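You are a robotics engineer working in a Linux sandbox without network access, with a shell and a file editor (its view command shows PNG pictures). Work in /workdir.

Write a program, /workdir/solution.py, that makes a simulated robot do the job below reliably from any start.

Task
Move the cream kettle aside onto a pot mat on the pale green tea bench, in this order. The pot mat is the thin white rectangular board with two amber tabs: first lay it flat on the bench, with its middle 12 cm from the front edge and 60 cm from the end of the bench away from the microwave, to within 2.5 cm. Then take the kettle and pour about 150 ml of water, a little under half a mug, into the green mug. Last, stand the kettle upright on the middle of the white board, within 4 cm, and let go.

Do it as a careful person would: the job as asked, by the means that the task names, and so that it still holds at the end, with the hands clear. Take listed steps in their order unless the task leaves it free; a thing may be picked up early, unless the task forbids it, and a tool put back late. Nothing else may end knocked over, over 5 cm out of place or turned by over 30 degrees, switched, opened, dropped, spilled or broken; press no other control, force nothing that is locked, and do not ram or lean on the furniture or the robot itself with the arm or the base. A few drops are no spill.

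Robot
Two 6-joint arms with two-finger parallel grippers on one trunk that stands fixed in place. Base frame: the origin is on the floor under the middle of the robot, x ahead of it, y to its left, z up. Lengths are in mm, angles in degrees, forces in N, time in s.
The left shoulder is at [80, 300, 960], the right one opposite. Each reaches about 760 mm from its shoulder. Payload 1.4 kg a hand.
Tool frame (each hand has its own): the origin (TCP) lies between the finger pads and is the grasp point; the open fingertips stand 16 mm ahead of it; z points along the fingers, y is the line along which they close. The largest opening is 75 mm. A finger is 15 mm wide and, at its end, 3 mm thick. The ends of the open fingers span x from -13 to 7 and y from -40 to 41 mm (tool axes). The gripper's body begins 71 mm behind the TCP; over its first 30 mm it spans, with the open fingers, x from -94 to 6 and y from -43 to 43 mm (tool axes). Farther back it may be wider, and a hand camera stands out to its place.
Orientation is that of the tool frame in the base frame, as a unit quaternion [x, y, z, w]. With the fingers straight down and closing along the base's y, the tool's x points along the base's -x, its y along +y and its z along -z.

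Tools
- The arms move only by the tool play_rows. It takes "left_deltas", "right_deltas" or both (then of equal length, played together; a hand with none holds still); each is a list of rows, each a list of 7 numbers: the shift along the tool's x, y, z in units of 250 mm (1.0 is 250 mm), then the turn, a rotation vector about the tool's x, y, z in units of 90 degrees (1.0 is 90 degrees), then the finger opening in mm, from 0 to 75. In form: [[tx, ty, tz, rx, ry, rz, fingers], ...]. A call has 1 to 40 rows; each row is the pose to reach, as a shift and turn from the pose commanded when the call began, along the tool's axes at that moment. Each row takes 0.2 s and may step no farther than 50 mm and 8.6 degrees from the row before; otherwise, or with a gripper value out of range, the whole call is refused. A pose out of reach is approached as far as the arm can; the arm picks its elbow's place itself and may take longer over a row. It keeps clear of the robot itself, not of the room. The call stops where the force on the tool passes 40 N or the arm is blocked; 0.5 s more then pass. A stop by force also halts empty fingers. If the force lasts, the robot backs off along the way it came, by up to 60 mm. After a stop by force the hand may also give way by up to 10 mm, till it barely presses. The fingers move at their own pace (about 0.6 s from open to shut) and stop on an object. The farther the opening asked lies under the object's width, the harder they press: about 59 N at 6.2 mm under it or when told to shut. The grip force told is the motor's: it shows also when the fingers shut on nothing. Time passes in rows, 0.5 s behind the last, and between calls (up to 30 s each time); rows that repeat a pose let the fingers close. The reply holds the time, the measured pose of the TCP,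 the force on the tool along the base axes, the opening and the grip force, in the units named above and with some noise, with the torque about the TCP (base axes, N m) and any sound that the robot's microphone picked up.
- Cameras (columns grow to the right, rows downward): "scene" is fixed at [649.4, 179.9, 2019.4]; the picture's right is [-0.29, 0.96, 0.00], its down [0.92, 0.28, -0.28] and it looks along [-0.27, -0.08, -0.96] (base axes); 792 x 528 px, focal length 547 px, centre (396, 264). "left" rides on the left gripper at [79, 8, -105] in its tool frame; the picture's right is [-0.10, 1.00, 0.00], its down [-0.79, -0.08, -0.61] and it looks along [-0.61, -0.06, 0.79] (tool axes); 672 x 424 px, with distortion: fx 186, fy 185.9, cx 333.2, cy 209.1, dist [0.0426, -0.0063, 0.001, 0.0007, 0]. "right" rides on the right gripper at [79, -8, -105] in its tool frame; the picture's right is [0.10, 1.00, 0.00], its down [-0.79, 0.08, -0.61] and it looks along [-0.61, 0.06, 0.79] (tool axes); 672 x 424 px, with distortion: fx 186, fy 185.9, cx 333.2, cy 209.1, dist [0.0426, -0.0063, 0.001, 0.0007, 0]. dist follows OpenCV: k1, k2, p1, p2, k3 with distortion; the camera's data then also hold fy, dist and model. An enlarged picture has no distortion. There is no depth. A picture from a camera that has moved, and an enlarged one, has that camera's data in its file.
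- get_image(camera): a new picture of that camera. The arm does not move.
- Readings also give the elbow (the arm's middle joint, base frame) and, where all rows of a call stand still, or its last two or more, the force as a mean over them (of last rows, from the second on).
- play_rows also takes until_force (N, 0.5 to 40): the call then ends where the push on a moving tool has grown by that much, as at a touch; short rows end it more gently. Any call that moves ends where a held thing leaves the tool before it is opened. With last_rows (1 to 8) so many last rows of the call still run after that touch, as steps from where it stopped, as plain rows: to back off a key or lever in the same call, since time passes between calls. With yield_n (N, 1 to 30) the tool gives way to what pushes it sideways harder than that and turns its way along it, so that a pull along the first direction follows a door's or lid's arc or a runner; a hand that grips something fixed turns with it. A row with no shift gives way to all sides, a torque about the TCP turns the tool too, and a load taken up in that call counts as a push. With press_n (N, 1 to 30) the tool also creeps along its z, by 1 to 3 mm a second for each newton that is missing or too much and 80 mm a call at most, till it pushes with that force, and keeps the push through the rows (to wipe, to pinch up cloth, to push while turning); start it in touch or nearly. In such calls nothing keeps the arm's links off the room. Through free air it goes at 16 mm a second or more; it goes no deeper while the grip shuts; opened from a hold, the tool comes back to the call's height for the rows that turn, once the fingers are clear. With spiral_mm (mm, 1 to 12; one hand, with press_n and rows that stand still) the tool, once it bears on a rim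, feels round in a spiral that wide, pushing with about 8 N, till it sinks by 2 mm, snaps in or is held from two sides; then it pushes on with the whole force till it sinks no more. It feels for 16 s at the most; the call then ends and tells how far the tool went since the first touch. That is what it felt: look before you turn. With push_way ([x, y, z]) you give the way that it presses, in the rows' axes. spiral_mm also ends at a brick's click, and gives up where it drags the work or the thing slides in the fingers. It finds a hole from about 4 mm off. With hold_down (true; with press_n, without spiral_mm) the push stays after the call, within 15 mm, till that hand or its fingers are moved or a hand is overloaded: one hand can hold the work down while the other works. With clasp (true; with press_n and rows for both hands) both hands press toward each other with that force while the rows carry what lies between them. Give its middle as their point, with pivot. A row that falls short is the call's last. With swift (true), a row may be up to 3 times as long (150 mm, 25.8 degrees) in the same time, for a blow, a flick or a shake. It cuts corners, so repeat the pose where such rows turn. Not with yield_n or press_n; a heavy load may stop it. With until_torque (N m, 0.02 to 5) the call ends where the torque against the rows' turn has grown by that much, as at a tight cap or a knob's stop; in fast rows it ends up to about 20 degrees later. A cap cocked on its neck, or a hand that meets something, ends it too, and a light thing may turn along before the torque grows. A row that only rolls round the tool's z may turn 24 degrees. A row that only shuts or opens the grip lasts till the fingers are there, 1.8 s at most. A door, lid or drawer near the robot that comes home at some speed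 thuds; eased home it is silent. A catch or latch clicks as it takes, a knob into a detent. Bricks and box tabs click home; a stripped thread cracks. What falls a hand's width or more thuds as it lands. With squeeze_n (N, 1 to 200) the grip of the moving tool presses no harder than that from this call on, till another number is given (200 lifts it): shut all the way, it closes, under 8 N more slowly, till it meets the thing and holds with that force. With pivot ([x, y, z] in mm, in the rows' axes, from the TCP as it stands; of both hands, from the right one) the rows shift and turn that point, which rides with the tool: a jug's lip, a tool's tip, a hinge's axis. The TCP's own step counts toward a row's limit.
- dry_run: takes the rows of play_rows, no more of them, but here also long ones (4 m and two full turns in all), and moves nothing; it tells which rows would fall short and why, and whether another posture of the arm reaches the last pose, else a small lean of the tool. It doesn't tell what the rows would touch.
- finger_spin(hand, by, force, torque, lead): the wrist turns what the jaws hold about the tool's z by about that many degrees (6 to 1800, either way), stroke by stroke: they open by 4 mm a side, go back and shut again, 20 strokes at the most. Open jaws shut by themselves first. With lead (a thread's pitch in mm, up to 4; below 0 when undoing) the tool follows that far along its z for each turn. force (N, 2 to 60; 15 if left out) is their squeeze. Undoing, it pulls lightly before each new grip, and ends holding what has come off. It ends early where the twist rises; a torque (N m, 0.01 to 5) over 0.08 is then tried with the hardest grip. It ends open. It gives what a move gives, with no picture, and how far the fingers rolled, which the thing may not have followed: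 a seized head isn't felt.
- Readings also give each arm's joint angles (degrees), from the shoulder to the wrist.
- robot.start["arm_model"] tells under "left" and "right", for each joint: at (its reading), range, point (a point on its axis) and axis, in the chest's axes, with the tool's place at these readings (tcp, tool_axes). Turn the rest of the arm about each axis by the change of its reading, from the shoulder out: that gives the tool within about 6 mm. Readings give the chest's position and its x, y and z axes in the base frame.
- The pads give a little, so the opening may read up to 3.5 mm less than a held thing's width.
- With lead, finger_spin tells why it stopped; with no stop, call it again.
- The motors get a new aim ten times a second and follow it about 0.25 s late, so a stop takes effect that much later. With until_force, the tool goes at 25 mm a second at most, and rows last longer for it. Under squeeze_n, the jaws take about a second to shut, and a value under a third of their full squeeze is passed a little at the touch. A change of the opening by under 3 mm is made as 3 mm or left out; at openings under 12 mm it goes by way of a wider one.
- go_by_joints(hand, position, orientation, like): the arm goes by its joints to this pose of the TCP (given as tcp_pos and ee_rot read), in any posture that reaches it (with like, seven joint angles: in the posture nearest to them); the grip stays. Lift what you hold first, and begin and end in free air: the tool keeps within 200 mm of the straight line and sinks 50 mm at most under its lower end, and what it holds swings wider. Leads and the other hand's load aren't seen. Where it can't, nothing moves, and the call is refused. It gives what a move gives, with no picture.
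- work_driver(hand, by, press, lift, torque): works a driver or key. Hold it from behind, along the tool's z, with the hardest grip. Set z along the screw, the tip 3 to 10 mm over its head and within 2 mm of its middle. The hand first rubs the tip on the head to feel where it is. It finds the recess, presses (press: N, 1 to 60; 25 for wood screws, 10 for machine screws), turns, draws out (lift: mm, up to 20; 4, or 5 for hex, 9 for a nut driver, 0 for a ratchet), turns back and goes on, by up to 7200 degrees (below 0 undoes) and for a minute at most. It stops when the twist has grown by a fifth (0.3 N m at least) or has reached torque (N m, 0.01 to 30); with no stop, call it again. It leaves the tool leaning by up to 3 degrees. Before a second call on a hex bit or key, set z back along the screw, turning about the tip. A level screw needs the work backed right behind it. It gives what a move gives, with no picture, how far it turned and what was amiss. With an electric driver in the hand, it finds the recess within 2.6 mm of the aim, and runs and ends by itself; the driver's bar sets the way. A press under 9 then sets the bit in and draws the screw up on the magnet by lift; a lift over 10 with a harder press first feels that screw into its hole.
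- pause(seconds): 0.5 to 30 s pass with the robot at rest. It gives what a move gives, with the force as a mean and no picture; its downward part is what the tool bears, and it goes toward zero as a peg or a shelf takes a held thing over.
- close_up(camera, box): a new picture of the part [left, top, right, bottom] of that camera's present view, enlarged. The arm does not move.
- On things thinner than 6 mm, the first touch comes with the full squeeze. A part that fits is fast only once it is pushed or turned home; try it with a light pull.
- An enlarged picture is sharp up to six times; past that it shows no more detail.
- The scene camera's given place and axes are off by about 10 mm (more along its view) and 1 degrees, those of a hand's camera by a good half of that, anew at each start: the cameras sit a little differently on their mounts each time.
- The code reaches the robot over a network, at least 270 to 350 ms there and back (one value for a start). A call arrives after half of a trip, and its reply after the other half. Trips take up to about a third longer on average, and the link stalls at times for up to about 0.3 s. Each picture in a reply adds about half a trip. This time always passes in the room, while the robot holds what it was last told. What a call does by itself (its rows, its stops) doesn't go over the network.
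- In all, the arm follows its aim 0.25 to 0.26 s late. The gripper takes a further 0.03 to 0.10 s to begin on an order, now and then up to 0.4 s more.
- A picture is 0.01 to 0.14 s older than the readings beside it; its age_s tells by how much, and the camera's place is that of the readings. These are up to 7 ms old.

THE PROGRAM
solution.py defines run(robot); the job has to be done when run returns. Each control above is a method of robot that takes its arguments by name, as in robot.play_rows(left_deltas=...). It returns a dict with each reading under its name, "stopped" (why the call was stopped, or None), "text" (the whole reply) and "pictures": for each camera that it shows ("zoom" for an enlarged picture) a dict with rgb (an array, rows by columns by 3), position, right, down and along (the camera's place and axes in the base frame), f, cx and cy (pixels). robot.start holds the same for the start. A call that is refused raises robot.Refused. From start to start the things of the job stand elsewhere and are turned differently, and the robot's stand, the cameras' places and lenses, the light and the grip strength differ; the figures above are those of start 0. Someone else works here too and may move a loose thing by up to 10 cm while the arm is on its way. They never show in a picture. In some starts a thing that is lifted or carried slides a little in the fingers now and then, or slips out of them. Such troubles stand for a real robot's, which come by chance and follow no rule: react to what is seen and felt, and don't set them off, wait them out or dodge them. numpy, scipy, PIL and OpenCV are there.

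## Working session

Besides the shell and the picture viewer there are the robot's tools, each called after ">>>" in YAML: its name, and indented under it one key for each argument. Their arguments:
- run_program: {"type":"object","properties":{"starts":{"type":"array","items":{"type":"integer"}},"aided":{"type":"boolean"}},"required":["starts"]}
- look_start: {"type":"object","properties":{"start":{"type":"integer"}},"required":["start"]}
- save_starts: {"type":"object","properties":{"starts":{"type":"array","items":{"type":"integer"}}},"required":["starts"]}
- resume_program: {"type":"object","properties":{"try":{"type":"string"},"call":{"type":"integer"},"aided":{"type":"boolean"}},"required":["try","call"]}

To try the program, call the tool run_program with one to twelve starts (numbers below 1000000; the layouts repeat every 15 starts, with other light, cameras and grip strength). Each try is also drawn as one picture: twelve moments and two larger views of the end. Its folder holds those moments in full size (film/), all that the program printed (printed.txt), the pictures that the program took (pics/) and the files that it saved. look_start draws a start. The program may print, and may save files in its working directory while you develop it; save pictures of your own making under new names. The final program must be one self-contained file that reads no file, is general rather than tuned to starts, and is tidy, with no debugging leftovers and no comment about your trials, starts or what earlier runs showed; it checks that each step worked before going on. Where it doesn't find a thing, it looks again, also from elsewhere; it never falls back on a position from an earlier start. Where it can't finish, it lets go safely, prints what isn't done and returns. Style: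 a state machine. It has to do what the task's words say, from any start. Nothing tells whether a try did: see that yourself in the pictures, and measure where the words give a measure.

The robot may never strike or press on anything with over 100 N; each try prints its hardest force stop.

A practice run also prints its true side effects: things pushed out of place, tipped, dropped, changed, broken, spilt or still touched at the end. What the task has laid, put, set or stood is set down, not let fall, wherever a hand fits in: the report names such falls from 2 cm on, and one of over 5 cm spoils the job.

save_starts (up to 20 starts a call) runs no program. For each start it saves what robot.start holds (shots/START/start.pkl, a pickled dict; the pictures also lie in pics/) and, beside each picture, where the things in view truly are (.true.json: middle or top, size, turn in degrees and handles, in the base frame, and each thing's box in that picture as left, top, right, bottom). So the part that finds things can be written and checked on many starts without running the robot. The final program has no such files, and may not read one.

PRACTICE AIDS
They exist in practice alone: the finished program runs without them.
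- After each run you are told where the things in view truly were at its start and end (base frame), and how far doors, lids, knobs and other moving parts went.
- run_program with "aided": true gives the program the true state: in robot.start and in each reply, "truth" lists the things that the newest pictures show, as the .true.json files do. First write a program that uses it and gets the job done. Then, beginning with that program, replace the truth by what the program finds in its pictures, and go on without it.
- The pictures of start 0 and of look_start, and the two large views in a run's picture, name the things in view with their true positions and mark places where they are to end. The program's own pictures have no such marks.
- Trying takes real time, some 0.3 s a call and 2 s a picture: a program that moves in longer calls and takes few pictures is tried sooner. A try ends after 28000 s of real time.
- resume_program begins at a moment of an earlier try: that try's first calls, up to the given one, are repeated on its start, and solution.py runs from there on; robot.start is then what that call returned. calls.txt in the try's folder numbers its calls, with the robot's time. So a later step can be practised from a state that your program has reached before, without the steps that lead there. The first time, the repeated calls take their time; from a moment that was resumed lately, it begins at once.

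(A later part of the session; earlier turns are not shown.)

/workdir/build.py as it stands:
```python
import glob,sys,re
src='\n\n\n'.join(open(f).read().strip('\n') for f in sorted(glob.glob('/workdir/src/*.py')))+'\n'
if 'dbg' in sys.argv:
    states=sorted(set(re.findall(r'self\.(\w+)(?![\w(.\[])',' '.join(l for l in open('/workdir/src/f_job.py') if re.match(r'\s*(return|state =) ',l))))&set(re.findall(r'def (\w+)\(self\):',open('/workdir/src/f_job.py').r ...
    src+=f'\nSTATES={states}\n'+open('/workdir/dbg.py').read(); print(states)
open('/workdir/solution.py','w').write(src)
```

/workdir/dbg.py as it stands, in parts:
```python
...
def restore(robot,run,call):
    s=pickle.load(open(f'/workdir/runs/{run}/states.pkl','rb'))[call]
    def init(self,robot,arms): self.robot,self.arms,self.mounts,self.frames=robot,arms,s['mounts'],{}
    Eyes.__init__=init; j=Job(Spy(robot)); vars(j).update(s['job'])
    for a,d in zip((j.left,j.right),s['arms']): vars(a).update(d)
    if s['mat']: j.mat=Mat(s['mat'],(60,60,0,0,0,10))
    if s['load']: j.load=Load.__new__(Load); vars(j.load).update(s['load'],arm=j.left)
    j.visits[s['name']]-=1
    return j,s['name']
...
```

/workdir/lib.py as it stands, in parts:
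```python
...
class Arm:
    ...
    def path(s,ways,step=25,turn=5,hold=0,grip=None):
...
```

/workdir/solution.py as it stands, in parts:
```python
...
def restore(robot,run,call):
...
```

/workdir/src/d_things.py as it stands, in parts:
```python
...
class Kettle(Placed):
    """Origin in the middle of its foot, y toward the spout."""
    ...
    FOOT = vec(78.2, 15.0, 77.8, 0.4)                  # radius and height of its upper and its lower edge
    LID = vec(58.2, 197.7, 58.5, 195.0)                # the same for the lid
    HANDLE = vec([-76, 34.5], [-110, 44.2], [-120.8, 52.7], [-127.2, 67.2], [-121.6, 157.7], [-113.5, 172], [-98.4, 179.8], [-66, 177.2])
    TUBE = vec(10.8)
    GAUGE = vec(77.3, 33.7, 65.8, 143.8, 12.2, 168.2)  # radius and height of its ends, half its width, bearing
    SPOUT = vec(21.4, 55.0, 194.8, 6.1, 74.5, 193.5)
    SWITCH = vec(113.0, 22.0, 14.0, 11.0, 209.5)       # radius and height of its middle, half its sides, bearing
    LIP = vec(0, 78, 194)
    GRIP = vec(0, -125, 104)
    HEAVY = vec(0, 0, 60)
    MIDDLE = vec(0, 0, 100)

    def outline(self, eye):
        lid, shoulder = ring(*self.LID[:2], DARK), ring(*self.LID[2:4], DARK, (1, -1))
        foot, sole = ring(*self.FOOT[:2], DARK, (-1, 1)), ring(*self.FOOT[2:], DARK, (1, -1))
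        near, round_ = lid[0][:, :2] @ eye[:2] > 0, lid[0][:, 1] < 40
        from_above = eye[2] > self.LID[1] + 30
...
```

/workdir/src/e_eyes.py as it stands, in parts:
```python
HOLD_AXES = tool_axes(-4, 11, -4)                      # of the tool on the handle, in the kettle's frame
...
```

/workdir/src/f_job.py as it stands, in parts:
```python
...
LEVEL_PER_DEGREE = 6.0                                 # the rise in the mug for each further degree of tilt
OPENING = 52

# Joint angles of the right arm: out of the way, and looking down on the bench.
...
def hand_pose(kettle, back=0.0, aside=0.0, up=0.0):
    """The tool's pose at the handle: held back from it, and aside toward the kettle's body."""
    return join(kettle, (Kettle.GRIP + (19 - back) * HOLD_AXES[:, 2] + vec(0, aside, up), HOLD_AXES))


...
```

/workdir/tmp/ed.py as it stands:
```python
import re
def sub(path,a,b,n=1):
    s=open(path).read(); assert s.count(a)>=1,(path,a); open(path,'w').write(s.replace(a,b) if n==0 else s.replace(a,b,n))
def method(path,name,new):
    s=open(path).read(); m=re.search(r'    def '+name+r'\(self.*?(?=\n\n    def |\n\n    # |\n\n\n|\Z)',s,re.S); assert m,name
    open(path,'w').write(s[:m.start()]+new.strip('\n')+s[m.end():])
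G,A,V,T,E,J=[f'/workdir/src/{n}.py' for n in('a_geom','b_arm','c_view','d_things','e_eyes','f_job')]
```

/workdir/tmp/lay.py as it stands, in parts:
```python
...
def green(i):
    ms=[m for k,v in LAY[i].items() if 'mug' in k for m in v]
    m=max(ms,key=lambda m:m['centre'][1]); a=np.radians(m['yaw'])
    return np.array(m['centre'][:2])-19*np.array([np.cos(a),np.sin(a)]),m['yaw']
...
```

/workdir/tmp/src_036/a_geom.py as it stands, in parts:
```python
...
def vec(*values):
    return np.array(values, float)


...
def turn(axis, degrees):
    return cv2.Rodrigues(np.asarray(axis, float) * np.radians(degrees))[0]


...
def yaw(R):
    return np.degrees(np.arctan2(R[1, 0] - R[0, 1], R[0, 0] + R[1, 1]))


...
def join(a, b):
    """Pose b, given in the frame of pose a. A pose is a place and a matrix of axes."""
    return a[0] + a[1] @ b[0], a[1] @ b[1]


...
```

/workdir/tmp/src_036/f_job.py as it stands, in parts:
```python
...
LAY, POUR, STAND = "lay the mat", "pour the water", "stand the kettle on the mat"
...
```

```bash
cd /workdir && cat tmp/t31.py; cat runs/038_start3/printed.txt | cut -c1-260 | head -40; python3 - <<'E'
import glob,json
seen=set()
for s in range(15):
    f=glob.glob(f'/workdir/shots/{s}/pics/*scene*.true.json')
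    if not f: continue
    d=json.load(open(f[0]))
    d=d if isinstance(d,list) else d.get('things',d)
    print(s,[(t['name'],t.get('yaw'),t.get('centre',t.get('top'))) for t in d if any(k in t['name'] for k in('kettle','toaster'))])
E
```

```text
import sys; sys.path.insert(0,'/workdir')
from tmp.t26 import *
from multiprocessing import Pool
def one(a):
    i,dm=a; j,by=setup(i,dm); L=j.left; m=j.robot; out={}; f0=L.follow; tag=['']
    def follow(way,weights=None,**k):
        n0=m.r['time_s']; d=judge(j,way[11:] if tag[0]=='lift' else way*2 if len(way)<2 else way,by) if j.load else None
        r=f0(way,weights,**k)
        if d: d['n']=(m.r['time_s']-n0-.9)/.2; d['lead']=L.lead(L.q,L.weight); out.setdefault(tag[0],d)
        return r
    L.follow=follow; j.turn_right_arm(AWAY)
    j.eyes.zoom=lambda *a: j.eyes.frames['scene']; j.mat_shift=lambda *a:0; j.visits['find_load']=9
    import dev; dev.find=lambda *a,**k:None
    try:
        for tag[0],f in (('lift',j.lift),('wait',lambda:j.carry_to(j.at_mug(WAITING))),('pour',lambda:(setattr(j,'peak',84),j.pour())),('hover',j.hover),('relift',j.lift),('hover2',j.hover),('down',j.set_down)): f()
        j.kettle=upright((446,by-150,904),-10); tag[0]='far'
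        j.move(hand_pose(j.kettle,200,25,20)); q=L.q; j.move(hand_pose(j.kettle)); j.load=Load(L,j.kettle); tag[0]='lift'; out['lift0']=out.pop('lift'); j.lift()
    except Trouble as e: print(i,dm,tag,e)
    return out
if __name__=='__main__':
    for dm in ((0,0),):
        R=Pool(2).map(one,[(i,dm) for i in range(15)]); print(dm)
        for k in R[0]: print('  ',k,fmt(worst([r[k] for r in R if k in r])))
3 7.2 [survey] mat true [ -14. -145.] yaw -90.0 est [  -9.9 -142.4] Mat@s2:0.81/97 Mat@r3:0.77/95 Bench@r3:0.62/114
10 30.8 [slide_mat] mat true [-4. -8.] yaw -91.0 Mat@s6:0.69/100 Mat@s6:0.69/100
14 47.2 [survey] mat true [-4. -8.] yaw -91.0 est [ 0.4 -4.7] Mat@s12:0.83/122 Mat@r13:0.78/112 Bench@r13:0.63/115
15 47.2 [find_mug] mug err [ 6.9 -9.3] Mug@s15:0.53/83
17 57.0 [find_kettle] K [688. 118. 916.] est-true [ 6.9 -9.5  9.7] [-0.   0.  -0.3] tcp-in-K [-171.9  -97.1  178.8] gap 52.0 Kettle@s16:0.76/220
26 69.0 [approach] K [694.2 116.9 916.1] est-true [ 1.4 11.4 -4.1] [  3.3   2.5 -17. ] tcp-in-K [  -6.6 -117.2  132.4] gap 52.0 Kettle@l18:0.77/138 Kettle@l20:0.78/144 Kettle@l22:0.75/117
30 77.9 [grip] K [693.6 116.1 916.2] est-true [ 1.9 12.1 -4.2] [  3.3   2.3 -18.1] tcp-in-K [-136.5  -64.8  178.4] gap 51.5
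32 83.7 [find_kettle] K [693.6 116.1 916.2] est-true [ 6.7 -9.4  9. ] [-0.  -0.1 -0.3] tcp-in-K [-155.7  -98.8  194. ] gap 51.5 Kettle@s31:0.81/199
42 95.2 [approach] K [693.6 116.1 916.2] est-true [8.1 6.3 0.6] [3.7 2.2 1.5] tcp-in-K [ -20.4 -115.4  114.1] gap 51.5 Kettle@l33:0.76/127 Kettle@l38:0.77/132 Kettle@l42:0.79/117
Step 'approach' failed: the left arm does not reach [ 766.   10. 1019.].
42 95.2 [give_up] 
Not done: pour the water; stand the kettle on the mat.


                                                                                                                                                                                                                                                                    
END 95.2 level 0.0 peak 0.0 todo ['pour the water', 'stand the kettle on the mat'] {'survey': 2, 'find_kettle': 2, 'approach': 2}
0 [('kettle', -90.0, [688.0, 187.0, 1014.0]), ('kettle switch', None, [591.0, 163.0, 938.0]), ('kettle lid', None, [689.0, 215.0, 1115.0]), ('kettle base', -90.0, [688.0, 218.0, 911.0]), ('toaster browning dial', None, [513.0, -130.0, 938.0]), ('toaster cancel button', None, [516.0, -70.0, 938.0])]
1 [('kettle', -90.0, [688.0, 237.0, 1014.0]), ('kettle switch', None, [591.0, 213.0, 938.0]), ('toaster cancel button', None, [543.0, 10.0, 938.0]), ('kettle lid', None, [689.0, 265.0, 1115.0]), ('kettle base', -90.0, [688.0, 268.0, 911.0]), ('toaster browning dial', None, [540.0, -50.0, 938.0])]
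2 [('kettle', -90.0, [688.0, 187.0, 1014.0]), ('kettle switch', None, [591.0, 163.0, 938.0]), ('kettle lid', None, [689.0, 215.0, 1115.0]), ('kettle base', -90.0, [688.0, 218.0, 911.0])]
3 [('kettle', -90.0, [688.0, 87.0, 1014.0]), ('kettle switch', None, [591.0, 63.0, 938.0]), ('toaster browning dial', None, [540.0, -171.0, 938.0]), ('kettle lid', None, [689.0, 115.0, 1115.0]), ('kettle base', -90.0, [688.0, 118.0, 911.0])]
4 [('kettle', -90.0, [688.0, 87.0, 1014.0]), ('toaster browning dial', None, [540.0, -256.0, 938.0]), ('kettle switch', None, [591.0, 63.0, 938.0]), ('toaster cancel button', None, [543.0, -196.0, 938.0]), ('kettle lid', None, [689.0, 115.0, 1115.0])]
5 [('kettle', -90.0, [688.0, 137.0, 1014.0]), ('kettle switch', None, [591.0, 113.0, 938.0]), ('kettle lid', None, [689.0, 165.0, 1115.0]), ('kettle base', -90.0, [688.0, 168.0, 911.0])]
6 [('kettle', -90.0, [688.0, 87.0, 1014.0]), ('toaster browning dial', None, [515.0, -230.0, 938.0]), ('kettle switch', None, [591.0, 63.0, 938.0]), ('toaster cancel button', None, [518.0, -170.0, 938.0])]
7 [('kettle', -90.0, [688.0, 187.0, 1014.0]), ('kettle switch', None, [591.0, 163.0, 938.0]), ('kettle lid', None, [689.0, 215.0, 1115.0]), ('kettle base', -90.0, [688.0, 218.0, 911.0]), ('toaster cancel button', None, [543.0, -40.0, 938.0])]
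8 [('kettle', -90.0, [688.0, 137.0, 1014.0]), ('kettle switch', None, [591.0, 113.0, 938.0]), ('kettle lid', None, [689.0, 165.0, 1115.0]), ('kettle base', -90.0, [688.0, 168.0, 911.0])]
9 [('kettle', -90.0, [688.0, 87.0, 1014.0]), ('kettle switch', None, [591.0, 63.0, 938.0]), ('toaster browning dial', None, [540.0, -176.0, 938.0]), ('kettle lid', None, [689.0, 115.0, 1115.0])]
10 [('kettle', -90.0, [688.0, 187.0, 1014.0]), ('kettle switch', None, [591.0, 163.0, 938.0]), ('kettle lid', None, [689.0, 215.0, 1115.0]), ('kettle base', -90.0, [688.0, 218.0, 911.0])]
11 [('kettle', -90.0, [688.0, 87.0, 1014.0]), ('kettle switch', None, [591.0, 63.0, 938.0]), ('toaster browning dial', None, [540.0, -170.0, 938.0]), ('kettle lid', None, [689.0, 115.0, 1115.0])]
12 [('kettle', -90.0, [688.0, 87.0, 1014.0]), ('kettle switch', None, [591.0, 63.0, 938.0]), ('toaster browning dial', None, [540.0, -168.0, 938.0]), ('kettle lid', None, [689.0, 115.0, 1115.0])]
13 [('kettle', -90.0, [688.0, 87.0, 1014.0]), ('kettle switch', None, [591.0, 63.0, 938.0]), ('toaster browning dial', None, [587.0, -230.0, 938.0]), ('kettle lid', None, [689.0, 115.0, 1115.0]), ('kettle base', -90.0, [688.0, 118.0, 911.0])]
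14 [('kettle', -90.0, [688.0, 137.0, 1014.0]), ('kettle switch', None, [591.0, 113.0, 938.0]), ('kettle lid', None, [689.0, 165.0, 1115.0]), ('kettle base', -90.0, [688.0, 168.0, 911.0])]
```

```bash
cd /workdir && cp -r src tmp/src_041 && python3 - <<'E'
import sys; sys.path.insert(0,'tmp')
from ed import *
sub(T,'GRIP = vec(0, -125, 104)','GRIP = vec(0, -125, 101)')
sub(J,'''    """The tool's pose at the handle: held back from it, and aside toward the kettle's body."""
    return join(kettle, (Kettle.GRIP + (19 - back) * HOLD_AXES[:, 2] + vec(0, aside, up), HOLD_AXES))
''','''    """The tool's pose at the handle: held back from it, and aside toward the kettle's body. The hand does not swing far to the right."""
    axes = turn(Z, -np.clip(yaw(kettle[1]) - 5, 0, 12)) @ HOLD_AXES
    return join(kettle, (Kettle.GRIP + (GRIP_DEPTH - back) * axes[:, 2] + vec(0, aside, up), axes))
''')
sub(J,'OPENING = 52\n','OPENING, GRIP_DEPTH = 52, 22\n')
E
python3 build.py dbg && timeout 500 python3 tmp/t31.py
```

```text
['aim', 'approach', 'bring_back', 'check', 'find_kettle', 'find_load', 'find_mug', 'gauge', 'give_up', 'grip', 'hover', 'lift', 'line_up', 'pour', 'recover', 'set_down', 'slide_mat', 'survey']
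(0, 0)
   wait n 6 mug 41 hand 182 mw 63 toast 254 door 92 own 52 low 933 tilt 52 roll 0 j3 115 dq 4 step 13 lead 48 j4 3 j5 16 j6 70
   pour n 33 mug 15 hand 159 mw 23 toast 184 door 90 own 52 low 931 tilt 87 roll 0 j3 113 dq 8 step 13 lead 48 j4 -33 j5 16 j6 15
   hover n 35 mug 1 hand 170 mw 55 toast 71 door 73 own 57 low 949 tilt 52 roll 9 j3 78 dq 5 step 21 lead 68 j4 -14 j5 16 j6 71
   relift n 39 mug 7 hand 170 mw 70 toast 75 door 64 own 93 low 965 tilt 52 roll 5 j3 72 dq 6 step 21 lead 50 j4 -14 j5 20 j6 70
   hover2 n 31 mug 2 hand 170 mw 63 toast 71 door 68 own 93 low 965 tilt 52 roll 8 j3 78 dq 5 step 20 lead 68 j4 -14 j5 20 j6 70
   down n 25 mug 1 hand 151 mw 287 toast 50 door 142 own 105 low 900 tilt 0 roll 0 j3 85 dq 3 step 7 lead 0 j4 -33 j5 120 j6 99
   lift0 n 39 mug 50 hand 59 mw 59 toast 38 door 82 own 93 low 970 tilt 52 roll 1 j3 39 dq 6 step 28 lead 50 j4 -7 j5 20 j6 70
   lift n 39 mug 52 hand 190 mw 70 toast 25 door 66 own 93 low 958 tilt 52 roll 3 j3 79 dq 5 step 25 lead 50 j4 -19 j5 20 j6 70
```

```bash
cd /workdir && cat tmp/t26.py; cat mock.py
```

```text
import sys; sys.path.insert(0,'/workdir')
from dev import *
from mock import Mock
from tmp.lay import LAY,green
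from exp1 import kdist
np.set_printoptions(precision=0)
def boxd(P,lo,hi): return np.linalg.norm(np.maximum(np.maximum(vec(*lo)-P,P-vec(*hi)),0),axis=-1)
SURF=np.vstack([ring(r,h,0,count=24)[0] for r,h in((78,0),(74,60),(68,120),(58,198))]+[np.c_[np.zeros(8),Kettle.HANDLE-[10,0]],[Kettle.LIP,vec(0,15,225),vec(-110,-62,20)]])
TOAST={100:[(545,-238),(518,-300)],150:[(518,-300),(545,-270)],200:[(518,-300),(545,-270)],250:[(545,-270)]}
def judge(j,way,by):
    L=j.left; ks=[j.load.kettle_at(L.chain(q)[0]) for q in way]; rim=j.mug+np.vstack([ring(39,95,0)[0],ring(75,85,0)[0]])
    S=np.array([k[0]+SURF@k[1].T for k in ks]); B=np.array([L.balls(q) for q in way])
    mug=min(kdist(rim,*k).min() for k in ks); hand=cdist(B.reshape(-1,3),rim).min()-50
    mw=min(boxd(S,(440,by+270,900),(900,900,1175)).min(),boxd(B,(440,by+270,900),(900,900,1175)).min()-50)
    to=min(min(boxd(S,(fx+30,by+cy-52,900),(900,by+cy+52,1060)).min()-30,boxd(S,(fx-28,by+cy-20,1010),(900,by+cy+20,1045)).min()) for fx,cy in TOAST[by])
    door=boxd(B,(-55,by+360,0),(-5,2000,2000)).min()-50
    own=min(kdist(b[:7],*k).min() for b,k in zip(B,ks))-45
    return dict(n=len(way),mug=mug,hand=hand,mw=mw,toast=to,door=door,own=own,low=S[...,2].min(),tilt=max(tilt(k[1]) for k in ks),roll=max(abs(np.degrees(np.arcsin(k[1][2,0]))) for k in ks),j3=min(q[2] for q in way),dq=np.abs(np.diff(way,axis=0)).max(),step=max(norm(a[0]+a[1]@Kettle.MIDDLE-b[0]-b[1]@Kettle.MIDDLE) for a,b in zip(ks,ks[1:])),lead=max(L.lead(q,13.5) for q in way),j4=min(q[3] for q in way),j5=min(q[4] for q in way),j6=min(118-abs(q[5]) for q in way))
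def setup(i,dm=(0,0)):
    m=Mock(i); j=Job(m); by=LAY[i]['tea bench'][0]['top'][1]
    j.mug=vec(*(green(i)[0]+dm),900); j.mat=Mat(upright((450,by-150,900)),np.zeros(6)); j.goal=j.mat.pose[0]
    j.kettle=upright((688,by+18,916)); L=j.left
    j.move((vec(330,260,1080),tool_axes(-10,65)),(vec(420,by,1130),tool_axes(-20,30)),hand_pose(j.kettle,200,25,20),hand_pose(j.kettle),opening=0)
    j.load=Load(L,j.kettle); j.choose_bearing(); return j,by
def fmt(d): return ' '.join(f'{k} {v:.0f}' for k,v in d.items())
def arch(j,a,b,rise,n):
    L=j.left; qa=L.solve(j.load.tool_for(a),L.q); qb=L.solve(j.load.tool_for(b),L.q)[0]
    return [moved(j.load.kettle_at(L.chain(qa+(qb-qa)*s)[0]),np.multiply(rise,np.sin(np.pi*s))) for s in np.arange(1,n+1)/n]

def lift(j,by,rise):
    L=j.left; start=j.load.pose()
    sw=lambda d,a:(start[0]+d,turn(Z,a)@start[1])
    way=fill_in([start,sw(40*Z,-4)],5,5); way+=fill_in([way[-1],sw(68*Z,-10),sw(vec(-10,2,95),-16)],15,5)
    way+=arch(j,way[-1],j.at_mug(ARRIVING),rise,24)
    w=L.solve_way([j.load.tool_for(p) for p in way]); d=judge(j,w[8:],by); j.carry(way); return d
def back(j,by,rise):
    L=j.left
    j.carry_to(j.at_mug(WAITING))
    way=fill_in([j.load.aim(),j.at_mug(ARRIVING)],16,3); way+=arch(j,way[-1],j.hover_pose(),rise,28)
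    w=L.solve_way([j.load.tool_for(p) for p in way]); return judge(j,w,by)
def worst(ds): return {k:(max if k in('n','tilt','roll','dq','step','lead') else min)(d[k] for d in ds) for k in ds[0]}
if __name__=='__main__':
  for rise in ((0,0,50),(-20,0,60),(-40,0,70),(-60,0,70),(-40,-20,70),(-40,0,90)):
    A,B=[],[]
    for i in range(15):
        j,by=setup(i); A.append(lift(j,by,rise)); B.append(back(j,by,rise))
    print(rise,'lift',fmt(worst(A))); print(rise,'back',fmt(worst(B)))
import sys,pickle,json,glob,runpy,copy,numpy as np
from scipy.spatial.transform import Rotation as Rot
class Mock:
    class Refused(Exception): pass
    def __init__(s,i):
        s.start=pickle.load(open(f'/workdir/shots/{i}/start.pkl','rb'))
        T=[o for f in sorted(glob.glob(f'/workdir/shots/{i}/pics/*.true.json')) for o in json.load(open(f))['things']]
        s.start['truth']=T; s.r={k:v for k,v in s.start.items() if k!='pictures'}; s.n=0
    def play_rows(s,left_deltas=None,right_deltas=None,**k):
        a=sys._getframe(1).f_locals['self']; rows=np.array(left_deltas or right_deltas); assert len(rows)<=40
        d=np.diff(np.r_[np.zeros((1,7)),rows],axis=0); assert np.linalg.norm(d[:,:3],axis=1).max()<=.2001
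        r=s.r=dict(s.r); r['time_s']=round(r['time_s']+.2*len(rows)+.9,1); r['text']=''; r['stopped']=None
        lead=a.lead(a.q,a.weight)
        if lead>100: print('!! LEAD at call end',round(lead))
        r[a.side+'_tcp_pos']=list(a.aim[0]); r[a.side+'_ee_rot']=list(Rot.from_matrix(a.aim[1]).as_quat()); r[a.side+'_joint angles']=list(np.insert(a.q,2,0))
        r[a.side+'_finger_gap']=max(a.opening,22.8) if a.side=='left' else a.opening
        return r
    def pause(s,seconds): return s.r
    def get_image(s,camera): return {'pictures':{camera:s.start['pictures'][camera]},'truth':s.start['truth'],'text':'','stopped':None}
    def close_up(s,camera,box): return {'pictures':{'zoom':s.start['pictures'][camera]},'truth':s.start['truth'],'text':'','stopped':None}
if __name__=='__main__':
    import io,contextlib
    for i in map(int,sys.argv[2:]):
        m=Mock(i); b=io.StringIO()
        try:
            with contextlib.redirect_stdout(b): runpy.run_path(sys.argv[1])['run'](m)
        finally: print(i,'mock time',m.r['time_s'],[l for l in b.getvalue().split('\n') if l.startswith('!!')])
```

```bash
cd /workdir && cat > tmp/t32.py <<'E'
import sys; sys.path.insert(0,'/workdir')
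from tmp.t31 import *
if __name__=='__main__':
    R=Pool(2).map(one,[(i,(0,0)) for i in range(15)])
    for i,r in enumerate(R):
        by=LAY[i]['tea bench'][0]['top'][1]
        print(i,by,green(i)[0],'mug-goal',green(i)[0]-[450,by-150],{k:round(r[k]['mug']) for k in r})
E
timeout 500 python3 tmp/t32.py
```

```text
0 200.0 [433. 362.] mug-goal [-17. 312.] {'wait': 41, 'pour': 16, 'hover': 53, 'relift': 100, 'hover2': 70, 'down': 106, 'lift0': 96, 'lift': 98}
1 250.0 [462. 444.] mug-goal [ 12. 344.] {'wait': 41, 'pour': 16, 'hover': 52, 'relift': 100, 'hover2': 91, 'down': 141, 'lift0': 94, 'lift': 100}
2 200.0 [404. 353.] mug-goal [-46. 303.] {'wait': 41, 'pour': 16, 'hover': 53, 'relift': 95, 'hover2': 64, 'down': 97, 'lift0': 97, 'lift': 95}
3 100.0 [469. 244.] mug-goal [ 19. 294.] {'wait': 41, 'pour': 16, 'hover': 53, 'relift': 92, 'hover2': 65, 'down': 91, 'lift0': 90, 'lift': 98}
4 100.0 [399. 213.] mug-goal [-51. 263.] {'wait': 41, 'pour': 16, 'hover': 39, 'relift': 56, 'hover2': 41, 'down': 58, 'lift0': 97, 'lift': 93}
5 150.0 [469. 318.] mug-goal [ 19. 318.] {'wait': 41, 'pour': 16, 'hover': 53, 'relift': 100, 'hover2': 77, 'down': 115, 'lift0': 95, 'lift': 100}
6 100.0 [500. 259.] mug-goal [ 50. 309.] {'wait': 41, 'pour': 16, 'hover': 53, 'relift': 100, 'hover2': 75, 'down': 111, 'lift0': 76, 'lift': 98}
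7 200.0 [414. 306.] mug-goal [-36. 256.] {'wait': 41, 'pour': 16, 'hover': 30, 'relift': 48, 'hover2': 32, 'down': 50, 'lift0': 95, 'lift': 88}
8 150.0 [484. 200.] mug-goal [ 34. 200.] {'wait': 41, 'pour': 16, 'hover': 1, 'relift': 7, 'hover2': 2, 'down': 1, 'lift0': 50, 'lift': 52}
9 100.0 [410. 287.] mug-goal [-40. 337.] {'wait': 41, 'pour': 15, 'hover': 52, 'relift': 100, 'hover2': 85, 'down': 132, 'lift0': 99, 'lift': 95}
10 200.0 [467. 317.] mug-goal [ 17. 267.] {'wait': 41, 'pour': 16, 'hover': 44, 'relift': 65, 'hover2': 47, 'down': 64, 'lift0': 77, 'lift': 98}
11 100.0 [426. 177.] mug-goal [-24. 227.] {'wait': 41, 'pour': 16, 'hover': 10, 'relift': 19, 'hover2': 11, 'down': 21, 'lift0': 95, 'lift': 71}
12 100.0 [431. 182.] mug-goal [-19. 232.] {'wait': 41, 'pour': 16, 'hover': 14, 'relift': 25, 'hover2': 15, 'down': 26, 'lift0': 94, 'lift': 75}
13 100.0 [460. 221.] mug-goal [ 10. 271.] {'wait': 41, 'pour': 15, 'hover': 45, 'relift': 67, 'hover2': 47, 'down': 67, 'lift0': 88, 'lift': 95}
14 150.0 [486. 322.] mug-goal [ 36. 322.] {'wait': 41, 'pour': 16, 'hover': 53, 'relift': 100, 'hover2': 82, 'down': 122, 'lift0': 87, 'lift': 100}
```

```bash
cd /workdir && cat tmp/tail6.py | head -30; cut -c1-230 runs/036_start11/printed.txt | head -30; python3 -c "
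import pickle
for r in ('036_start11','039_start11'):
    try: print(r,{k:v['name'] for k,v in pickle.load(open(f'runs/{r}/states.pkl','rb')).items()})
    except Exception as e: print(e)
"
```

```text
def trial(robot,grips):
    def init(self,robot,arms): self.robot=robot
    Eyes.__init__=init; j=Job(Spy(robot)); L=j.left; o=[]
    def TK(): return true_k({'truth':j.robot.truth})
    def rel(): K,Rk=TK(); p,R=L.pose(); return Rk.T@(p-K),Rk.T@R
    def carry(*a):
        try: j.carry(*a,lean=45)
        except Trouble as e: o.append(str(e))
    j.robot.get_image(camera='scene'); L.opening=52
    try:
      for depth,z,az,pitch in grips:
        K,Rk=TK(); H=tool_axes(az,pitch,-4); P=join((K,Rk),(vec(0,-121,z)+depth*H[:,2],H))
        L.go(moved(P,-55*P[1][:,2]),P,step=12,opening=52); L.settle(); L.hold(5,opening=0); j.load=Load(L,TK())
        s0=rel(); start=j.load.pose(); line=f"{depth,z,az,pitch} yaw {yaw(Rk):.0f} {s0[0]} g{L.read('finger_gap')}:"
        top=upright((425,-30,965),-5)
        way=[start]*3+fill_in([start,top],6,5); carry(way,np.minimum(13.5,2*np.arange(1,len(way)+1.)))
        for lean in (0,8,16,24,32):
            if lean: carry(fill_in([j.load.aim(),(top[0]+lean*Z*.8,turn(Y,lean)@top[1])],10,2))
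            s=rel(); d=rotvec(s[1]@s0[1].T); line+=f" t{rotvec(TK()[1])[1]:.0f}:{np.round(d[1:]).astype(int)}"
            if abs(d[2])>8: break
        o.append(line+f" end {s[0]}")
        j.load.correct(TK())
        home=upright((430,-40,902),-10+.5*yaw(TK()[1])); way=fill_in([j.load.aim(),moved(home,45*Z),home],6,3)+[home]*6
        carry(way,np.r_[np.full(len(way)-6,13.5),11,8,6,4,2,0]); L.follow([L.joints()]*2,np.zeros(2)); L.hold(5,opening=52)
    except Trouble as e: o.append(str(e))
    quiet_end(); print('\n'.join(o))
def run(robot): trial(robot,[(19,104,-4,11),(28,100,-4,11),(10,104,-4,11),(19,96,-4,20),(24,116,-4,2),(19,104,-4,11),(19,104,6,11),(19,104,-14,11)])
   >> 1 74.7 ['heard: click']



                                                                                                                                                                                                                                      
39 lip true [  62.7 -124.7  137.7] est [-57.2 -32.7 153.1] tilt 53.6 rot err [  7.4 -32.6  33.7] seat [  17.5 -106.3  142.4] [  8.7 -33.1  33.6] grip 51.8 trk [-9.6 -0.6  5.7] lead 34 gap 21.1
[Errno 2] No such file or directory: 'runs/036_start11/states.pkl'
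[Errno 2] No such file or directory: 'runs/039_start11/states.pkl'
```

```bash
cd /workdir && ls runs | tail -50; ls runs/*/states.pkl; cat tmp/tail4.py
```

```text
024_start0
024_start6
024_start7
025_start0
025_start7
026_start30
026_start31
026_start32
026_start33
026_start34
026_start35
026_start36
026_start37
026_start38
026_start40
026_start42
026_start44
027_start2
027_start6
028_start0
028_start1
028_start11
028_start13
028_start2
028_start3
028_start4
028_start8
029_start11
029_start3
029_start4
029_start5
029_start7
029_start9
030_start11
031_start11
032_start11
033_start11
034_start11
035_start11
036_start11
037_start4
038_start11
038_start26
038_start3
038_start4
038_start41
038_start7
039_start11
040_start11
041_start11
runs/031_start11/states.pkl
runs/032_start11/states.pkl
runs/038_start11/states.pkl
runs/038_start26/states.pkl
runs/038_start3/states.pkl
runs/038_start4/states.pkl
runs/038_start41/states.pkl
runs/038_start7/states.pkl
runs/040_start11/states.pkl
def trial(robot,run,call):
    j,name=restore(robot,run,call); self=j; L=j.left
    j.robot.truth=robot.start.get('truth',[]); s0=seat(j)
    j.load=None; L.hold(4,opening=52); j.move(hand_pose(j.kettle,50,10),step=14); j.move(hand_pose(j.kettle,110,15),step=14)
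    s=j.approach()
    s=s(); s=s(); quiet_end(); print(s.__name__,facts(j,'lift'))
def run(robot): trial(robot,'032_start11',25)
```

```bash
cd /workdir && cut -c1-250 runs/032_start11/printed.txt | head -30; python3 -c "
import pickle
for r in ('032_start11','031_start11'):
    try: print(r,{k:v['name'] for k,v in pickle.load(open(f'runs/{r}/states.pkl','rb')).items()})
    except Exception as e: print(e)
"; cat runs/036_start11/calls.txt | cut -c1-150 | tail -22
```

```text
3 7.2 [survey] mat true [ -31. -130.] yaw -90.0 est [ -24.1 -130.8] Mat@s2:0.81/122 Mat@r3:0.77/86 Bench@r3:0.61/107
10 30.6 [slide_mat] mat true [ 2. -4.] yaw -91.0 Mat@r5:0.79/104
14 46.5 [survey] mat true [ 2. -4.] yaw -91.0 est [ 6.4 -6.1] Mat@s12:0.81/122 Mat@r13:0.80/121 Bench@r13:0.62/108
15 46.5 [find_mug] mug err [-6.4  1.8] Mug@s15:0.41/61
17 55.1 [find_kettle] K [688. 118. 916.] est-true [-10.    5.2   1.5] [-0.  -0.   1.1] tcp-in-K [-189.1  -86.7  140.6] gap 52.0 Kettle@s16:0.62/118
23 63.3 [approach] K [688. 118. 916.] est-true [6.2 4.5 0.7] [ 1.1 -0.6  0.5] tcp-in-K [  24.9 -118.2  116.4] gap 52.0 Kettle@l18:0.76/152 Kettle@l20:0.78/131 Kettle@l22:0.72/101
25 65.5 [grip] K [688. 119. 916.] est-true [3.7 4.9 1.9] [1.2 0.3 0. ] tcp-in-K [  24.4 -121.9  117. ] gap 20.5 seat [  24.4 -121.9  117. ] [ 1.1 -0.8 -0.4] grip 52.1 trk [-0.5 -3.   3.1] lead 10 gap 20.5 Kettle@l25:0.62/49
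   >> 26 70.7 ['stopped in row 15 (left hand): the arm was blocked; the commanded pose is now the measured one']
the left arm was stopped with the kettle



                                                                                                                                                                                                                                                          
n 26 k 15 seat [   6.2 -101.3  137.4] [ 21.  -30.1  63.6] grip 51.6 K [678.7  68.8 961.5] [-10.8  37.9 -77.4] aim [ 682.4  121.4 1010.1] [ -0.  -0. -16.] base [687.0, 119.0, 912.0] F [-6.2  3.2 -2.6] gap 21.8
Traceback (most recent call last):
  File "solution.py", line 1255, in g
    try: return f(self)
                ~^^^^^^
  File "solution.py", line 964, in lift
    self.carry(way, np.minimum(self.weight(), self.left.weight + 2 * np.arange(1, len(way) + 1)))
    ~~~~~~~~~~^^^^^^^^^^^^^^^^^^^^^^^^^^^^^^^^^^^^^^^^^^^^^^^^^^^^^^^^^^^^^^^^^^^^^^^^^^^^^^^^^^^
  File "solution.py", line 1274, in carry
    print('n',self.robot.n,'k',k,seat(self),'K',K,rotvec(Rk),'aim',poses[k-1][0],rotvec(poses[k-1][1]),'base',T.get('kettle base',{}).get('centre'),'F',self.left.read('force'),'gap',self.left.read('finger_gap')); raise Done
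                                                                                                                                                                                                                     ^^^^^^^^^^
<run_path>.Done
26 70.7 [lift] lip true [296.8 330.7  84.4] est [100.3 269.3 221.6] tilt 36.3 rot err [ 19.5 -30.1  63.8] seat [   6.2 -101.3  137.4] [ 21.  -30.1  63.6] grip 51.6 trk [0. 0. 0.] lead 0 gap 21.8
032_start11 {0: 'survey', 3: 'slide_mat', 10: 'survey', 14: 'find_mug', 15: 'find_kettle', 17: 'approach', 23: 'grip', 25: 'lift'}
Ran out of input
5 19.7 s get_image
6 22.4 s play_rows
7 25.7 s play_rows
8 27.5 s play_rows
9 29.0 s play_rows
10 30.6 s play_rows
11 35.5 s play_rows
12 35.8 s get_image
13 36.3 s get_image
14 46.5 s play_rows
15 46.9 s get_image
16 47.6 s get_image
17 55.1 s play_rows
18 55.5 s get_image
19 58.4 s play_rows
20 58.7 s get_image
21 61.0 s play_rows
22 61.3 s get_image
23 63.3 s play_rows
24 65.5 s play_rows
25 65.9 s get_image
26 74.7 s play_rows
```

```bash
cd /workdir && cat > tmp/tail7.py <<'E'
def run(robot):
    j,name=restore(robot,RUN,CALL)
    first=getattr(j,name); 
    import types
    survey=j.survey
    def go():
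        j.survey=survey; return first
    go.__name__='resume'; j.survey=go; j.run()
    print('\n'*2+' '*1500)
    print('END',j.robot.t,'level',j.level,'peak',round(j.peak,1),'todo',j.to_do,{k:v for k,v in j.visits.items() if v>1})
E
python3 build.py dbg >/dev/null && (echo "RUN,CALL='032_start11',25"; cat tmp/tail7.py) >> solution.py
```

```text
(no output)
```

>>> resume_program:
  try: "032_start11"
  call: 25
  aided: true

```text
start 11: the program crashed; ended at 66 s after 0 calls; force stops 0; side effects: kettle is still touched; picture: runs/042_start11/film.png
truly, at the start (base frame, mm): place mat blank middle [419.0, -180.0, 902.0], turned -90.0 degrees; tea bench top [608.0, 100.0, 900.0], turned -90.0 degrees; kettle middle [688.0, 87.0, 1014.0], turned -90.0 degrees; mug middle [445.0, 179.0, 947.0], turned 7.0 degrees; microwave timer dial middle [438.0, 417.0, 997.0], turned to 0.0 degrees (shut 0.0, open 300.0); teaspoon middle [370.0, -460.0, 907.0], turned -90.0 degrees; microwave power dial middle [438.0, 417.0, 1094.0], turned to 180.0 degrees (shut 0.0, open 180.0); kitchen scale tare button middle [442.0, -495.0, 919.0], slid to -0.0 (shut 0.0, open 2.0); kitchen scale middle [528.0, -440.0, 909.0], turned -90.0 degrees; tea bench first drawer middle [511.0, 430.0, 797.0], slid to 0.0 (shut 0.0, open 320.0); microwave door middle [466.0, 646.0, 1041.0], turned to 0.0 degrees (shut 0.0, open 100.0); kettle switch middle [591.0, 63.0, 938.0], turned to 0.0 degrees (shut 0.0, open 14.0); tea bench second drawer middle [511.0, -230.0, 797.0], slid to 0.0 (shut 0.0, open 320.0); toaster browning dial middle [540.0, -170.0, 938.0], turned to 100.0 degrees (shut 0.0, open 250.0); kitchen door lever middle [-31.0, 563.0, 1021.0],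 turned to -0.0 degrees (shut 0.0, open 40.0); kettle lid middle [689.0, 115.0, 1115.0], turned to -0.0 degrees (shut 0.0, open 82.0)
truly, at the end (base frame, mm): place mat blank middle [452.0, -54.0, 902.0], turned -91.0 degrees; tea bench top [608.0, 100.0, 900.0], turned -90.0 degrees; kettle middle [688.0, 88.0, 1014.0], turned -90.0 degrees; mug middle [445.0, 179.0, 947.0], turned 7.0 degrees; toaster middle [680.0, -140.0, 995.0], turned -90.0 degrees; kettle lid middle [688.0, 116.0, 1115.0], turned to -0.0 degrees (shut 0.0, open 82.0); toaster lever middle [649.0, -140.0, 1026.0], slid to -0.0 (shut 0.0, open 76.0); kettle switch middle [591.0, 64.0, 938.0], turned to 0.0 degrees (shut 0.0, open 14.0); kettle base middle [688.0, 118.0, 911.0], turned -90.0 degrees; teaspoon middle [370.0, -460.0, 907.0], turned -90.0 degrees; kitchen scale tare button middle [442.0, -495.0, 919.0], slid to -0.0 (shut 0.0, open 2.0); kitchen scale middle [528.0, -440.0, 909.0], turned -90.0 degrees; mug middle [768.0, -300.0, 947.0], turned 30.0 degrees; tea bench second drawer middle [511.0, -230.0, 797.0], slid to 0.0 (shut 0.0, open 320.0)
truly, parts that move: microwave timer dial turns from 0 (shut) to 300 (open) degrees: 0 at the start, 0 to 0 on the way, 0 at the end; microwave power dial turns from 0 (shut) to 180 (open) degrees: 180 at the start, 180 to 180 on the way, 180 at the end; kitchen scale tare button slides from 0 (shut) to 2 (open) mm: -0 at the start, -0 to -0 on the way, -0 at the end; tea bench first drawer slides from 0 (shut) to 320 (open) mm: 0 at the start, 0 to 0 on the way, 0 at the end; microwave door turns from 0 (shut) to 100 (open) degrees: 0 at the start, 0 to 0 on the way, 0 at the end; kettle switch turns from 0 (shut) to 14 (open) degrees: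 0 at the start, 0 to 0 on the way, 0 at the end; tea bench second drawer slides from 0 (shut) to 320 (open) mm: 0 at the start, 0 to 0 on the way, 0 at the end; toaster browning dial turns from 0 (shut) to 250 (open) degrees: 100 at the start, 100 to 100 on the way, 100 at the end
.pose,
                     ~~~~~~~~~~~^^^^^^^^^^^^^^^^^^^^^^^^^^^^^^^^^^^^^^^^^^^^^^^^^^^^^^^^^^^^^^^^^^^^^^^^^^^^^^^^^^^^^^^^^^^^^^^^^^^^^^^^^^^^^^^^^^^^^^^^^^^^^^^^^^
        load=j.load and {k:v for k,v in vars(j.load).items() if k!='arm'},job={k:v for k,v in vars(j).items() if k not in('robot','left','right','eyes','mat','load')}))
        ^^^^^^^^^^^^^^^^^^^^^^^^^^^^^^^^^^^^^^^^^^^^^^^^^^^^^^^^^^^^^^^^^^^^^^^^^^^^^^^^^^^^^^^^^^^^^^^^^^^^^^^^^^^^^^^^^^^^^^^^^^^^^^^^^^^^^^^^^^^^^^^^^^^^^^^^^^^^^^^^
    y = copier(x, memo)
    y[deepcopy(key, memo)] = deepcopy(value, memo)
                             ~~~~~~~~^^^^^^^^^^^^^
    y = copier(x, memo)
    y[deepcopy(key, memo)] = deepcopy(value, memo)
                             ~~~~~~~~^^^^^^^^^^^^^
    y = copier(x, memo)
    return type(x)(x.__func__, deepcopy(x.__self__, memo))
                               ~~~~~~~~^^^^^^^^^^^^^^^^^^
    y = _reconstruct(x, memo, *rv)
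    state = deepcopy(state, memo)
    y = copier(x, memo)
    y[deepcopy(key, memo)] = deepcopy(value, memo)
                             ~~~~~~~~^^^^^^^^^^^^^
    y = copier(memo)
TypeError: Spy.__getattr__.<locals>.call() takes 0 positional arguments but 1 was given
```

```bash
cd /workdir && sed -i 's/j.survey=survey; return first/del j.survey; return first/' tmp/tail7.py && python3 build.py dbg >/dev/null && (echo "RUN,CALL='032_start11',25"; cat tmp/tail7.py) >> solution.py
```

```text
(no output)
```

>>> resume_program:
  try: "032_start11"
  call: 25
  aided: true

```text
start 11: the program crashed; ended at 89 s after 7 calls; force stops 0; side effects: kettle tipped; kettle is still touched; kettle doesn't lie flat; picture: runs/043_start11/film.png
truly, at the start (base frame, mm): place mat blank middle [419.0, -180.0, 902.0], turned -90.0 degrees; tea bench top [608.0, 100.0, 900.0], turned -90.0 degrees; kettle middle [688.0, 87.0, 1014.0], turned -90.0 degrees; mug middle [445.0, 179.0, 947.0], turned 7.0 degrees; microwave timer dial middle [438.0, 417.0, 997.0], turned to 0.0 degrees (shut 0.0, open 300.0); teaspoon middle [370.0, -460.0, 907.0], turned -90.0 degrees; microwave power dial middle [438.0, 417.0, 1094.0], turned to 180.0 degrees (shut 0.0, open 180.0); kitchen scale tare button middle [442.0, -495.0, 919.0], slid to -0.0 (shut 0.0, open 2.0); kitchen scale middle [528.0, -440.0, 909.0], turned -90.0 degrees; tea bench first drawer middle [511.0, 430.0, 797.0], slid to 0.0 (shut 0.0, open 320.0); microwave door middle [466.0, 646.0, 1041.0], turned to 0.0 degrees (shut 0.0, open 100.0); kettle switch middle [591.0, 63.0, 938.0], turned to 0.0 degrees (shut 0.0, open 14.0); tea bench second drawer middle [511.0, -230.0, 797.0], slid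 to 0.0 (shut 0.0, open 320.0); toaster browning dial middle [540.0, -170.0, 938.0], turned to 100.0 degrees (shut 0.0, open 250.0); kitchen door lever middle [-31.0, 563.0, 1021.0], turned to -0.0 degrees (shut 0.0, open 40.0); kettle lid middle [689.0, 115.0, 1115.0], turned to -0.0 degrees (shut 0.0, open 82.0)
truly, at the end (base frame, mm): place mat blank middle [452.0, -54.0, 902.0], turned -91.0 degrees; tea bench top [608.0, 100.0, 900.0], turned -90.0 degrees; kettle middle [189.0, 111.0, 1153.0], turned 114.0 degrees; mug middle [445.0, 179.0, 947.0], turned 7.0 degrees; kettle lid middle [268.0, 46.0, 1178.0], turned to -0.0 degrees (shut 0.0, open 82.0); kettle switch middle [193.0, 229.0, 1112.0], turned to -0.0 degrees (shut 0.0, open 14.0); microwave power dial middle [438.0, 417.0, 1094.0], turned to 180.0 degrees (shut 0.0, open 180.0); toaster lever middle [649.0, -140.0, 1026.0], slid to -0.0 (shut 0.0, open 76.0); microwave timer dial middle [438.0, 417.0, 997.0], turned to 0.0 degrees (shut 0.0, open 300.0)
truly, parts that move: microwave timer dial turns from 0 (shut) to 300 (open) degrees: 0 at the start, 0 to 0 on the way, 0 at the end; microwave power dial turns from 0 (shut) to 180 (open) degrees: 180 at the start, 180 to 180 on the way, 180 at the end; kitchen scale tare button slides from 0 (shut) to 2 (open) mm: -0 at the start, -0 to -0 on the way, -0 at the end; tea bench first drawer slides from 0 (shut) to 320 (open) mm: 0 at the start, 0 to 0 on the way, 0 at the end; microwave door turns from 0 (shut) to 100 (open) degrees: 0 at the start, 0 to 0 on the way, 0 at the end; kettle switch turns from 0 (shut) to 14 (open) degrees: 0 at the start, 0 to 0 on the way, -0 at the end; tea bench second drawer slides from 0 (shut) to 320 (open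) mm: 0 at the start, 0 to 0 on the way, 0 at the end; toaster browning dial turns from 0 (shut) to 250 (open) degrees: 100 at the start, 100 to 100 on the way, 100 at the end
1 74.7 [lift] lip true [  96.9 -245.4  131.6] est [-53.7 -25.3 180.1] tilt 59.1 rot err [ 24.8 -53.5  58.7] seat [  -1.  -111.9  144.7] [ 30.7 -61.9  56.9] grip 51.8 trk [-13.    0.   11.3] lead 28 gap 22.6
7 88.7 [line_up] lip true [  96.4 -200.5  113. ] est [-61.9 -33.1 137. ] tilt 60.8 rot err [ 15.4 -48.3  48.5] trk [-3.6  0.  -0.8] lead 33 gap 22.6 bearing -66 view [ 37.3  34.4  23.3  47.8  47.1 -96.7]
Traceback (most recent call last):
  File "solution.py", line 1296, in g
    try: return f(self)
                ~^^^^^^
  File "solution.py", line 1051, in aim
    views = [self.eyes.zoom(camera, middles, 140) for camera in ("scene", "right")]
             ~~~~~~~~~~~~~~^^^^^^^^^^^^^^^^^^^^^^
  File "solution.py", line 703, in zoom
    frame = self.frames[camera]
            ~~~~~~~~~~~^^^^^^^^
KeyError: 'scene'
7 88.7 [aim] mug err [-6.4  1.8] lip true [  96.4 -200.5  113. ] est [-61.9 -33.1 137. ] tilt 60.8 rot err [ 15.4 -48.3  48.5]
Traceback (most recent call last):
  File "solution.py", line 1316, in run
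    go.__name__='resume'; j.survey=go; j.run()
                                       ~~~~~^^
  File "solution.py", line 806, in run
    state = state()
  File "solution.py", line 1296, in g
    try: return f(self)
                ~^^^^^^
  File "solution.py", line 1051, in aim
    views = [self.eyes.zoom(camera, middles, 140) for camera in ("scene", "right")]
             ~~~~~~~~~~~~~~^^^^^^^^^^^^^^^^^^^^^^
  File "solution.py", line 703, in zoom
    frame = self.frames[camera]
            ~~~~~~~~~~~^^^^^^^^
KeyError: 'scene'
```

```bash
cd /workdir && sed -i "s/    j.visits\[s\['name'\]\]-=1/    j.visits[s['name']]-=1; j.eyes.look('scene')/" dbg.py && python3 build.py dbg >/dev/null && (echo "RUN,CALL='032_start11',25"; cat tmp/tail7.py) >> solution.py
```

```text
(no output)
```

>>> resume_program:
  try: "032_start11"
  call: 25
  aided: true

```text
start 11: the program ran to its end; ended at 145 s after 27 calls; force stops 0; side effects: kettle tipped; kettle is still touched; kettle doesn't lie flat; picture: runs/044_start11/film.png
truly, at the start (base frame, mm): place mat blank middle [419.0, -180.0, 902.0], turned -90.0 degrees; tea bench top [608.0, 100.0, 900.0], turned -90.0 degrees; kettle middle [688.0, 87.0, 1014.0], turned -90.0 degrees; mug middle [445.0, 179.0, 947.0], turned 7.0 degrees; microwave timer dial middle [438.0, 417.0, 997.0], turned to 0.0 degrees (shut 0.0, open 300.0); teaspoon middle [370.0, -460.0, 907.0], turned -90.0 degrees; microwave power dial middle [438.0, 417.0, 1094.0], turned to 180.0 degrees (shut 0.0, open 180.0); kitchen scale tare button middle [442.0, -495.0, 919.0], slid to -0.0 (shut 0.0, open 2.0); kitchen scale middle [528.0, -440.0, 909.0], turned -90.0 degrees; tea bench first drawer middle [511.0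, 430.0, 797.0], slid to 0.0 (shut 0.0, open 320.0); microwave door middle [466.0, 646.0, 1041.0], turned to 0.0 degrees (shut 0.0, open 100.0); kettle switch middle [591.0, 63.0, 938.0], turned to 0.0 degrees (shut 0.0, open 14.0); tea bench second drawer middle [511.0, -230.0, 797.0], slid to 0.0 (shut 0.0, open 320.0); toaster browning dial middle [540.0, -170.0, 938.0], turned to 100.0 degrees (shut 0.0, open 250.0); kitchen door lever middle [-31.0, 563.0, 1021.0], turned to -0.0 degrees (shut 0.0, open 40.0); kettle lid middle [689.0, 115.0, 1115.0], turned to -0.0 degrees (shut 0.0, open 82.0)
truly, at the end (base frame, mm): place mat blank middle [458.0, -58.0, 902.0], turned -93.0 degrees; tea bench top [608.0, 100.0, 900.0], turned -90.0 degrees; kettle middle [357.0, -30.0, 1042.0], turned 166.0 degrees; mug middle [445.0, 179.0, 947.0], turned 7.0 degrees; kettle lid middle [437.0, -71.0, 1095.0], turned to -0.0 degrees (shut 0.0, open 82.0); kettle switch middle [329.0, 89.0, 1019.0], turned to -0.0 degrees (shut 0.0, open 14.0); teaspoon middle [370.0, -460.0, 907.0], turned -90.0 degrees; kitchen scale tare button middle [442.0, -495.0, 919.0], slid to -0.0 (shut 0.0, open 2.0); toaster cancel button middle [543.0, -110.0, 938.0], slid to -0.0 (shut 0.0, open 2.0); kitchen scale middle [528.0, -440.0, 909.0], turned -90.0 degrees; toaster browning dial middle [540.0, -170.0, 938.0], turned to 100.0 degrees (shut 0.0, open 250.0); toaster lever middle [649.0, -140.0, 1026.0], slid to -0.0 (shut 0.0, open 76.0); toaster middle [680.0, -140.0, 995.0], turned -90.0 degrees; tea bench second drawer middle [511.0, -230.0, 797.0], slid to 0.0 (shut 0.0, open 320.0); kettle base middle [687.0, 118.0, 911.0], turned -91.0 degrees
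truly, parts that move: microwave timer dial turns from 0 (shut) to 300 (open) degrees: 0 at the start, 0 to 0 on the way, 0 at the end; microwave power dial turns from 0 (shut) to 180 (open) degrees: 180 at the start, 180 to 180 on the way, 180 at the end; kitchen scale tare button slides from 0 (shut) to 2 (open) mm: -0 at the start, -0 to -0 on the way, -0 at the end; tea bench first drawer slides from 0 (shut) to 320 (open) mm: 0 at the start, 0 to 0 on the way, 0 at the end; microwave door turns from 0 (shut) to 100 (open) degrees: 0 at the start, 0 to 0 on the way, 0 at the end; kettle switch turns from 0 (shut) to 14 (open) degrees: 0 at the start, 0 to 0 on the way, -0 at the end; tea bench second drawer slides from 0 (shut) to 320 (open) mm: 0 at the start, 0 to 0 on the way, 0 at the end; toaster browning dial turns from 0 (shut) to 250 (open) degrees: 100 at the start, 100 to 100 on the way, 100 at the end
Mat@s25:0.75/78
25 135.4 [set_down] K [336.7   7.3 953.2] tilt 42.8 est-true [-5.7  0.4 12. ] [ 0.6 -0.3  1. ] trk [-0.5 -6.4  1.6] lead 58 gap 22.9
Step 'set_down' failed: the left arm does not reach [ 360.   -5. 1026.].
27 144.7 [hover] K [320.   -1.2 950.9] tilt 44.3 est-true [-4.4 -0.5 13.2] [ 0.2 -0.2  0.7] seat [  -6.  -108.6  150.4] [ 70.5 -47.5  93.4] grip 52.0 trk [-1.7 -4.5  9.2] lead 49 gap 22.9 Kettle@s27:0.74/124 Mat@s27:0.74/76 Mat@s27:0.74/76
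27 144.7 [set_down] K [320.   -1.2 950.9] tilt 44.3 est-true [-4.4 -0.5 13.2] [ 0.2 -0.2  0.7] trk [-1.7 -4.5  9.2] lead 49 gap 22.9
27 144.7 [give_up] K [320.   -1.2 950.9] tilt 44.3 est-true [-4.4 -0.5 13.2] [ 0.2 -0.2  0.7] trk [-1.7 -4.5  9.2] lead 49 gap 22.9
Step 'give_up' failed: the left arm does not reach [ 372.   13. 1037.].
Not done: pour the water; stand the kettle on the mat.


                                                                                                                                                                                                                                                                                                                                                                                                                                                                                                                                                                                                                                                                                                                                                                                                                                                                                                                                                                                                                                                                                                                                                                                                                                                                                                                                                                                                                                                                                                                                                            
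END 144.7 level 0.0 peak 0.0 todo ['pour the water', 'stand the kettle on the mat'] {'survey': 2, 'find_load': 3, 'bring_back': 3, 'hover': 3}
```

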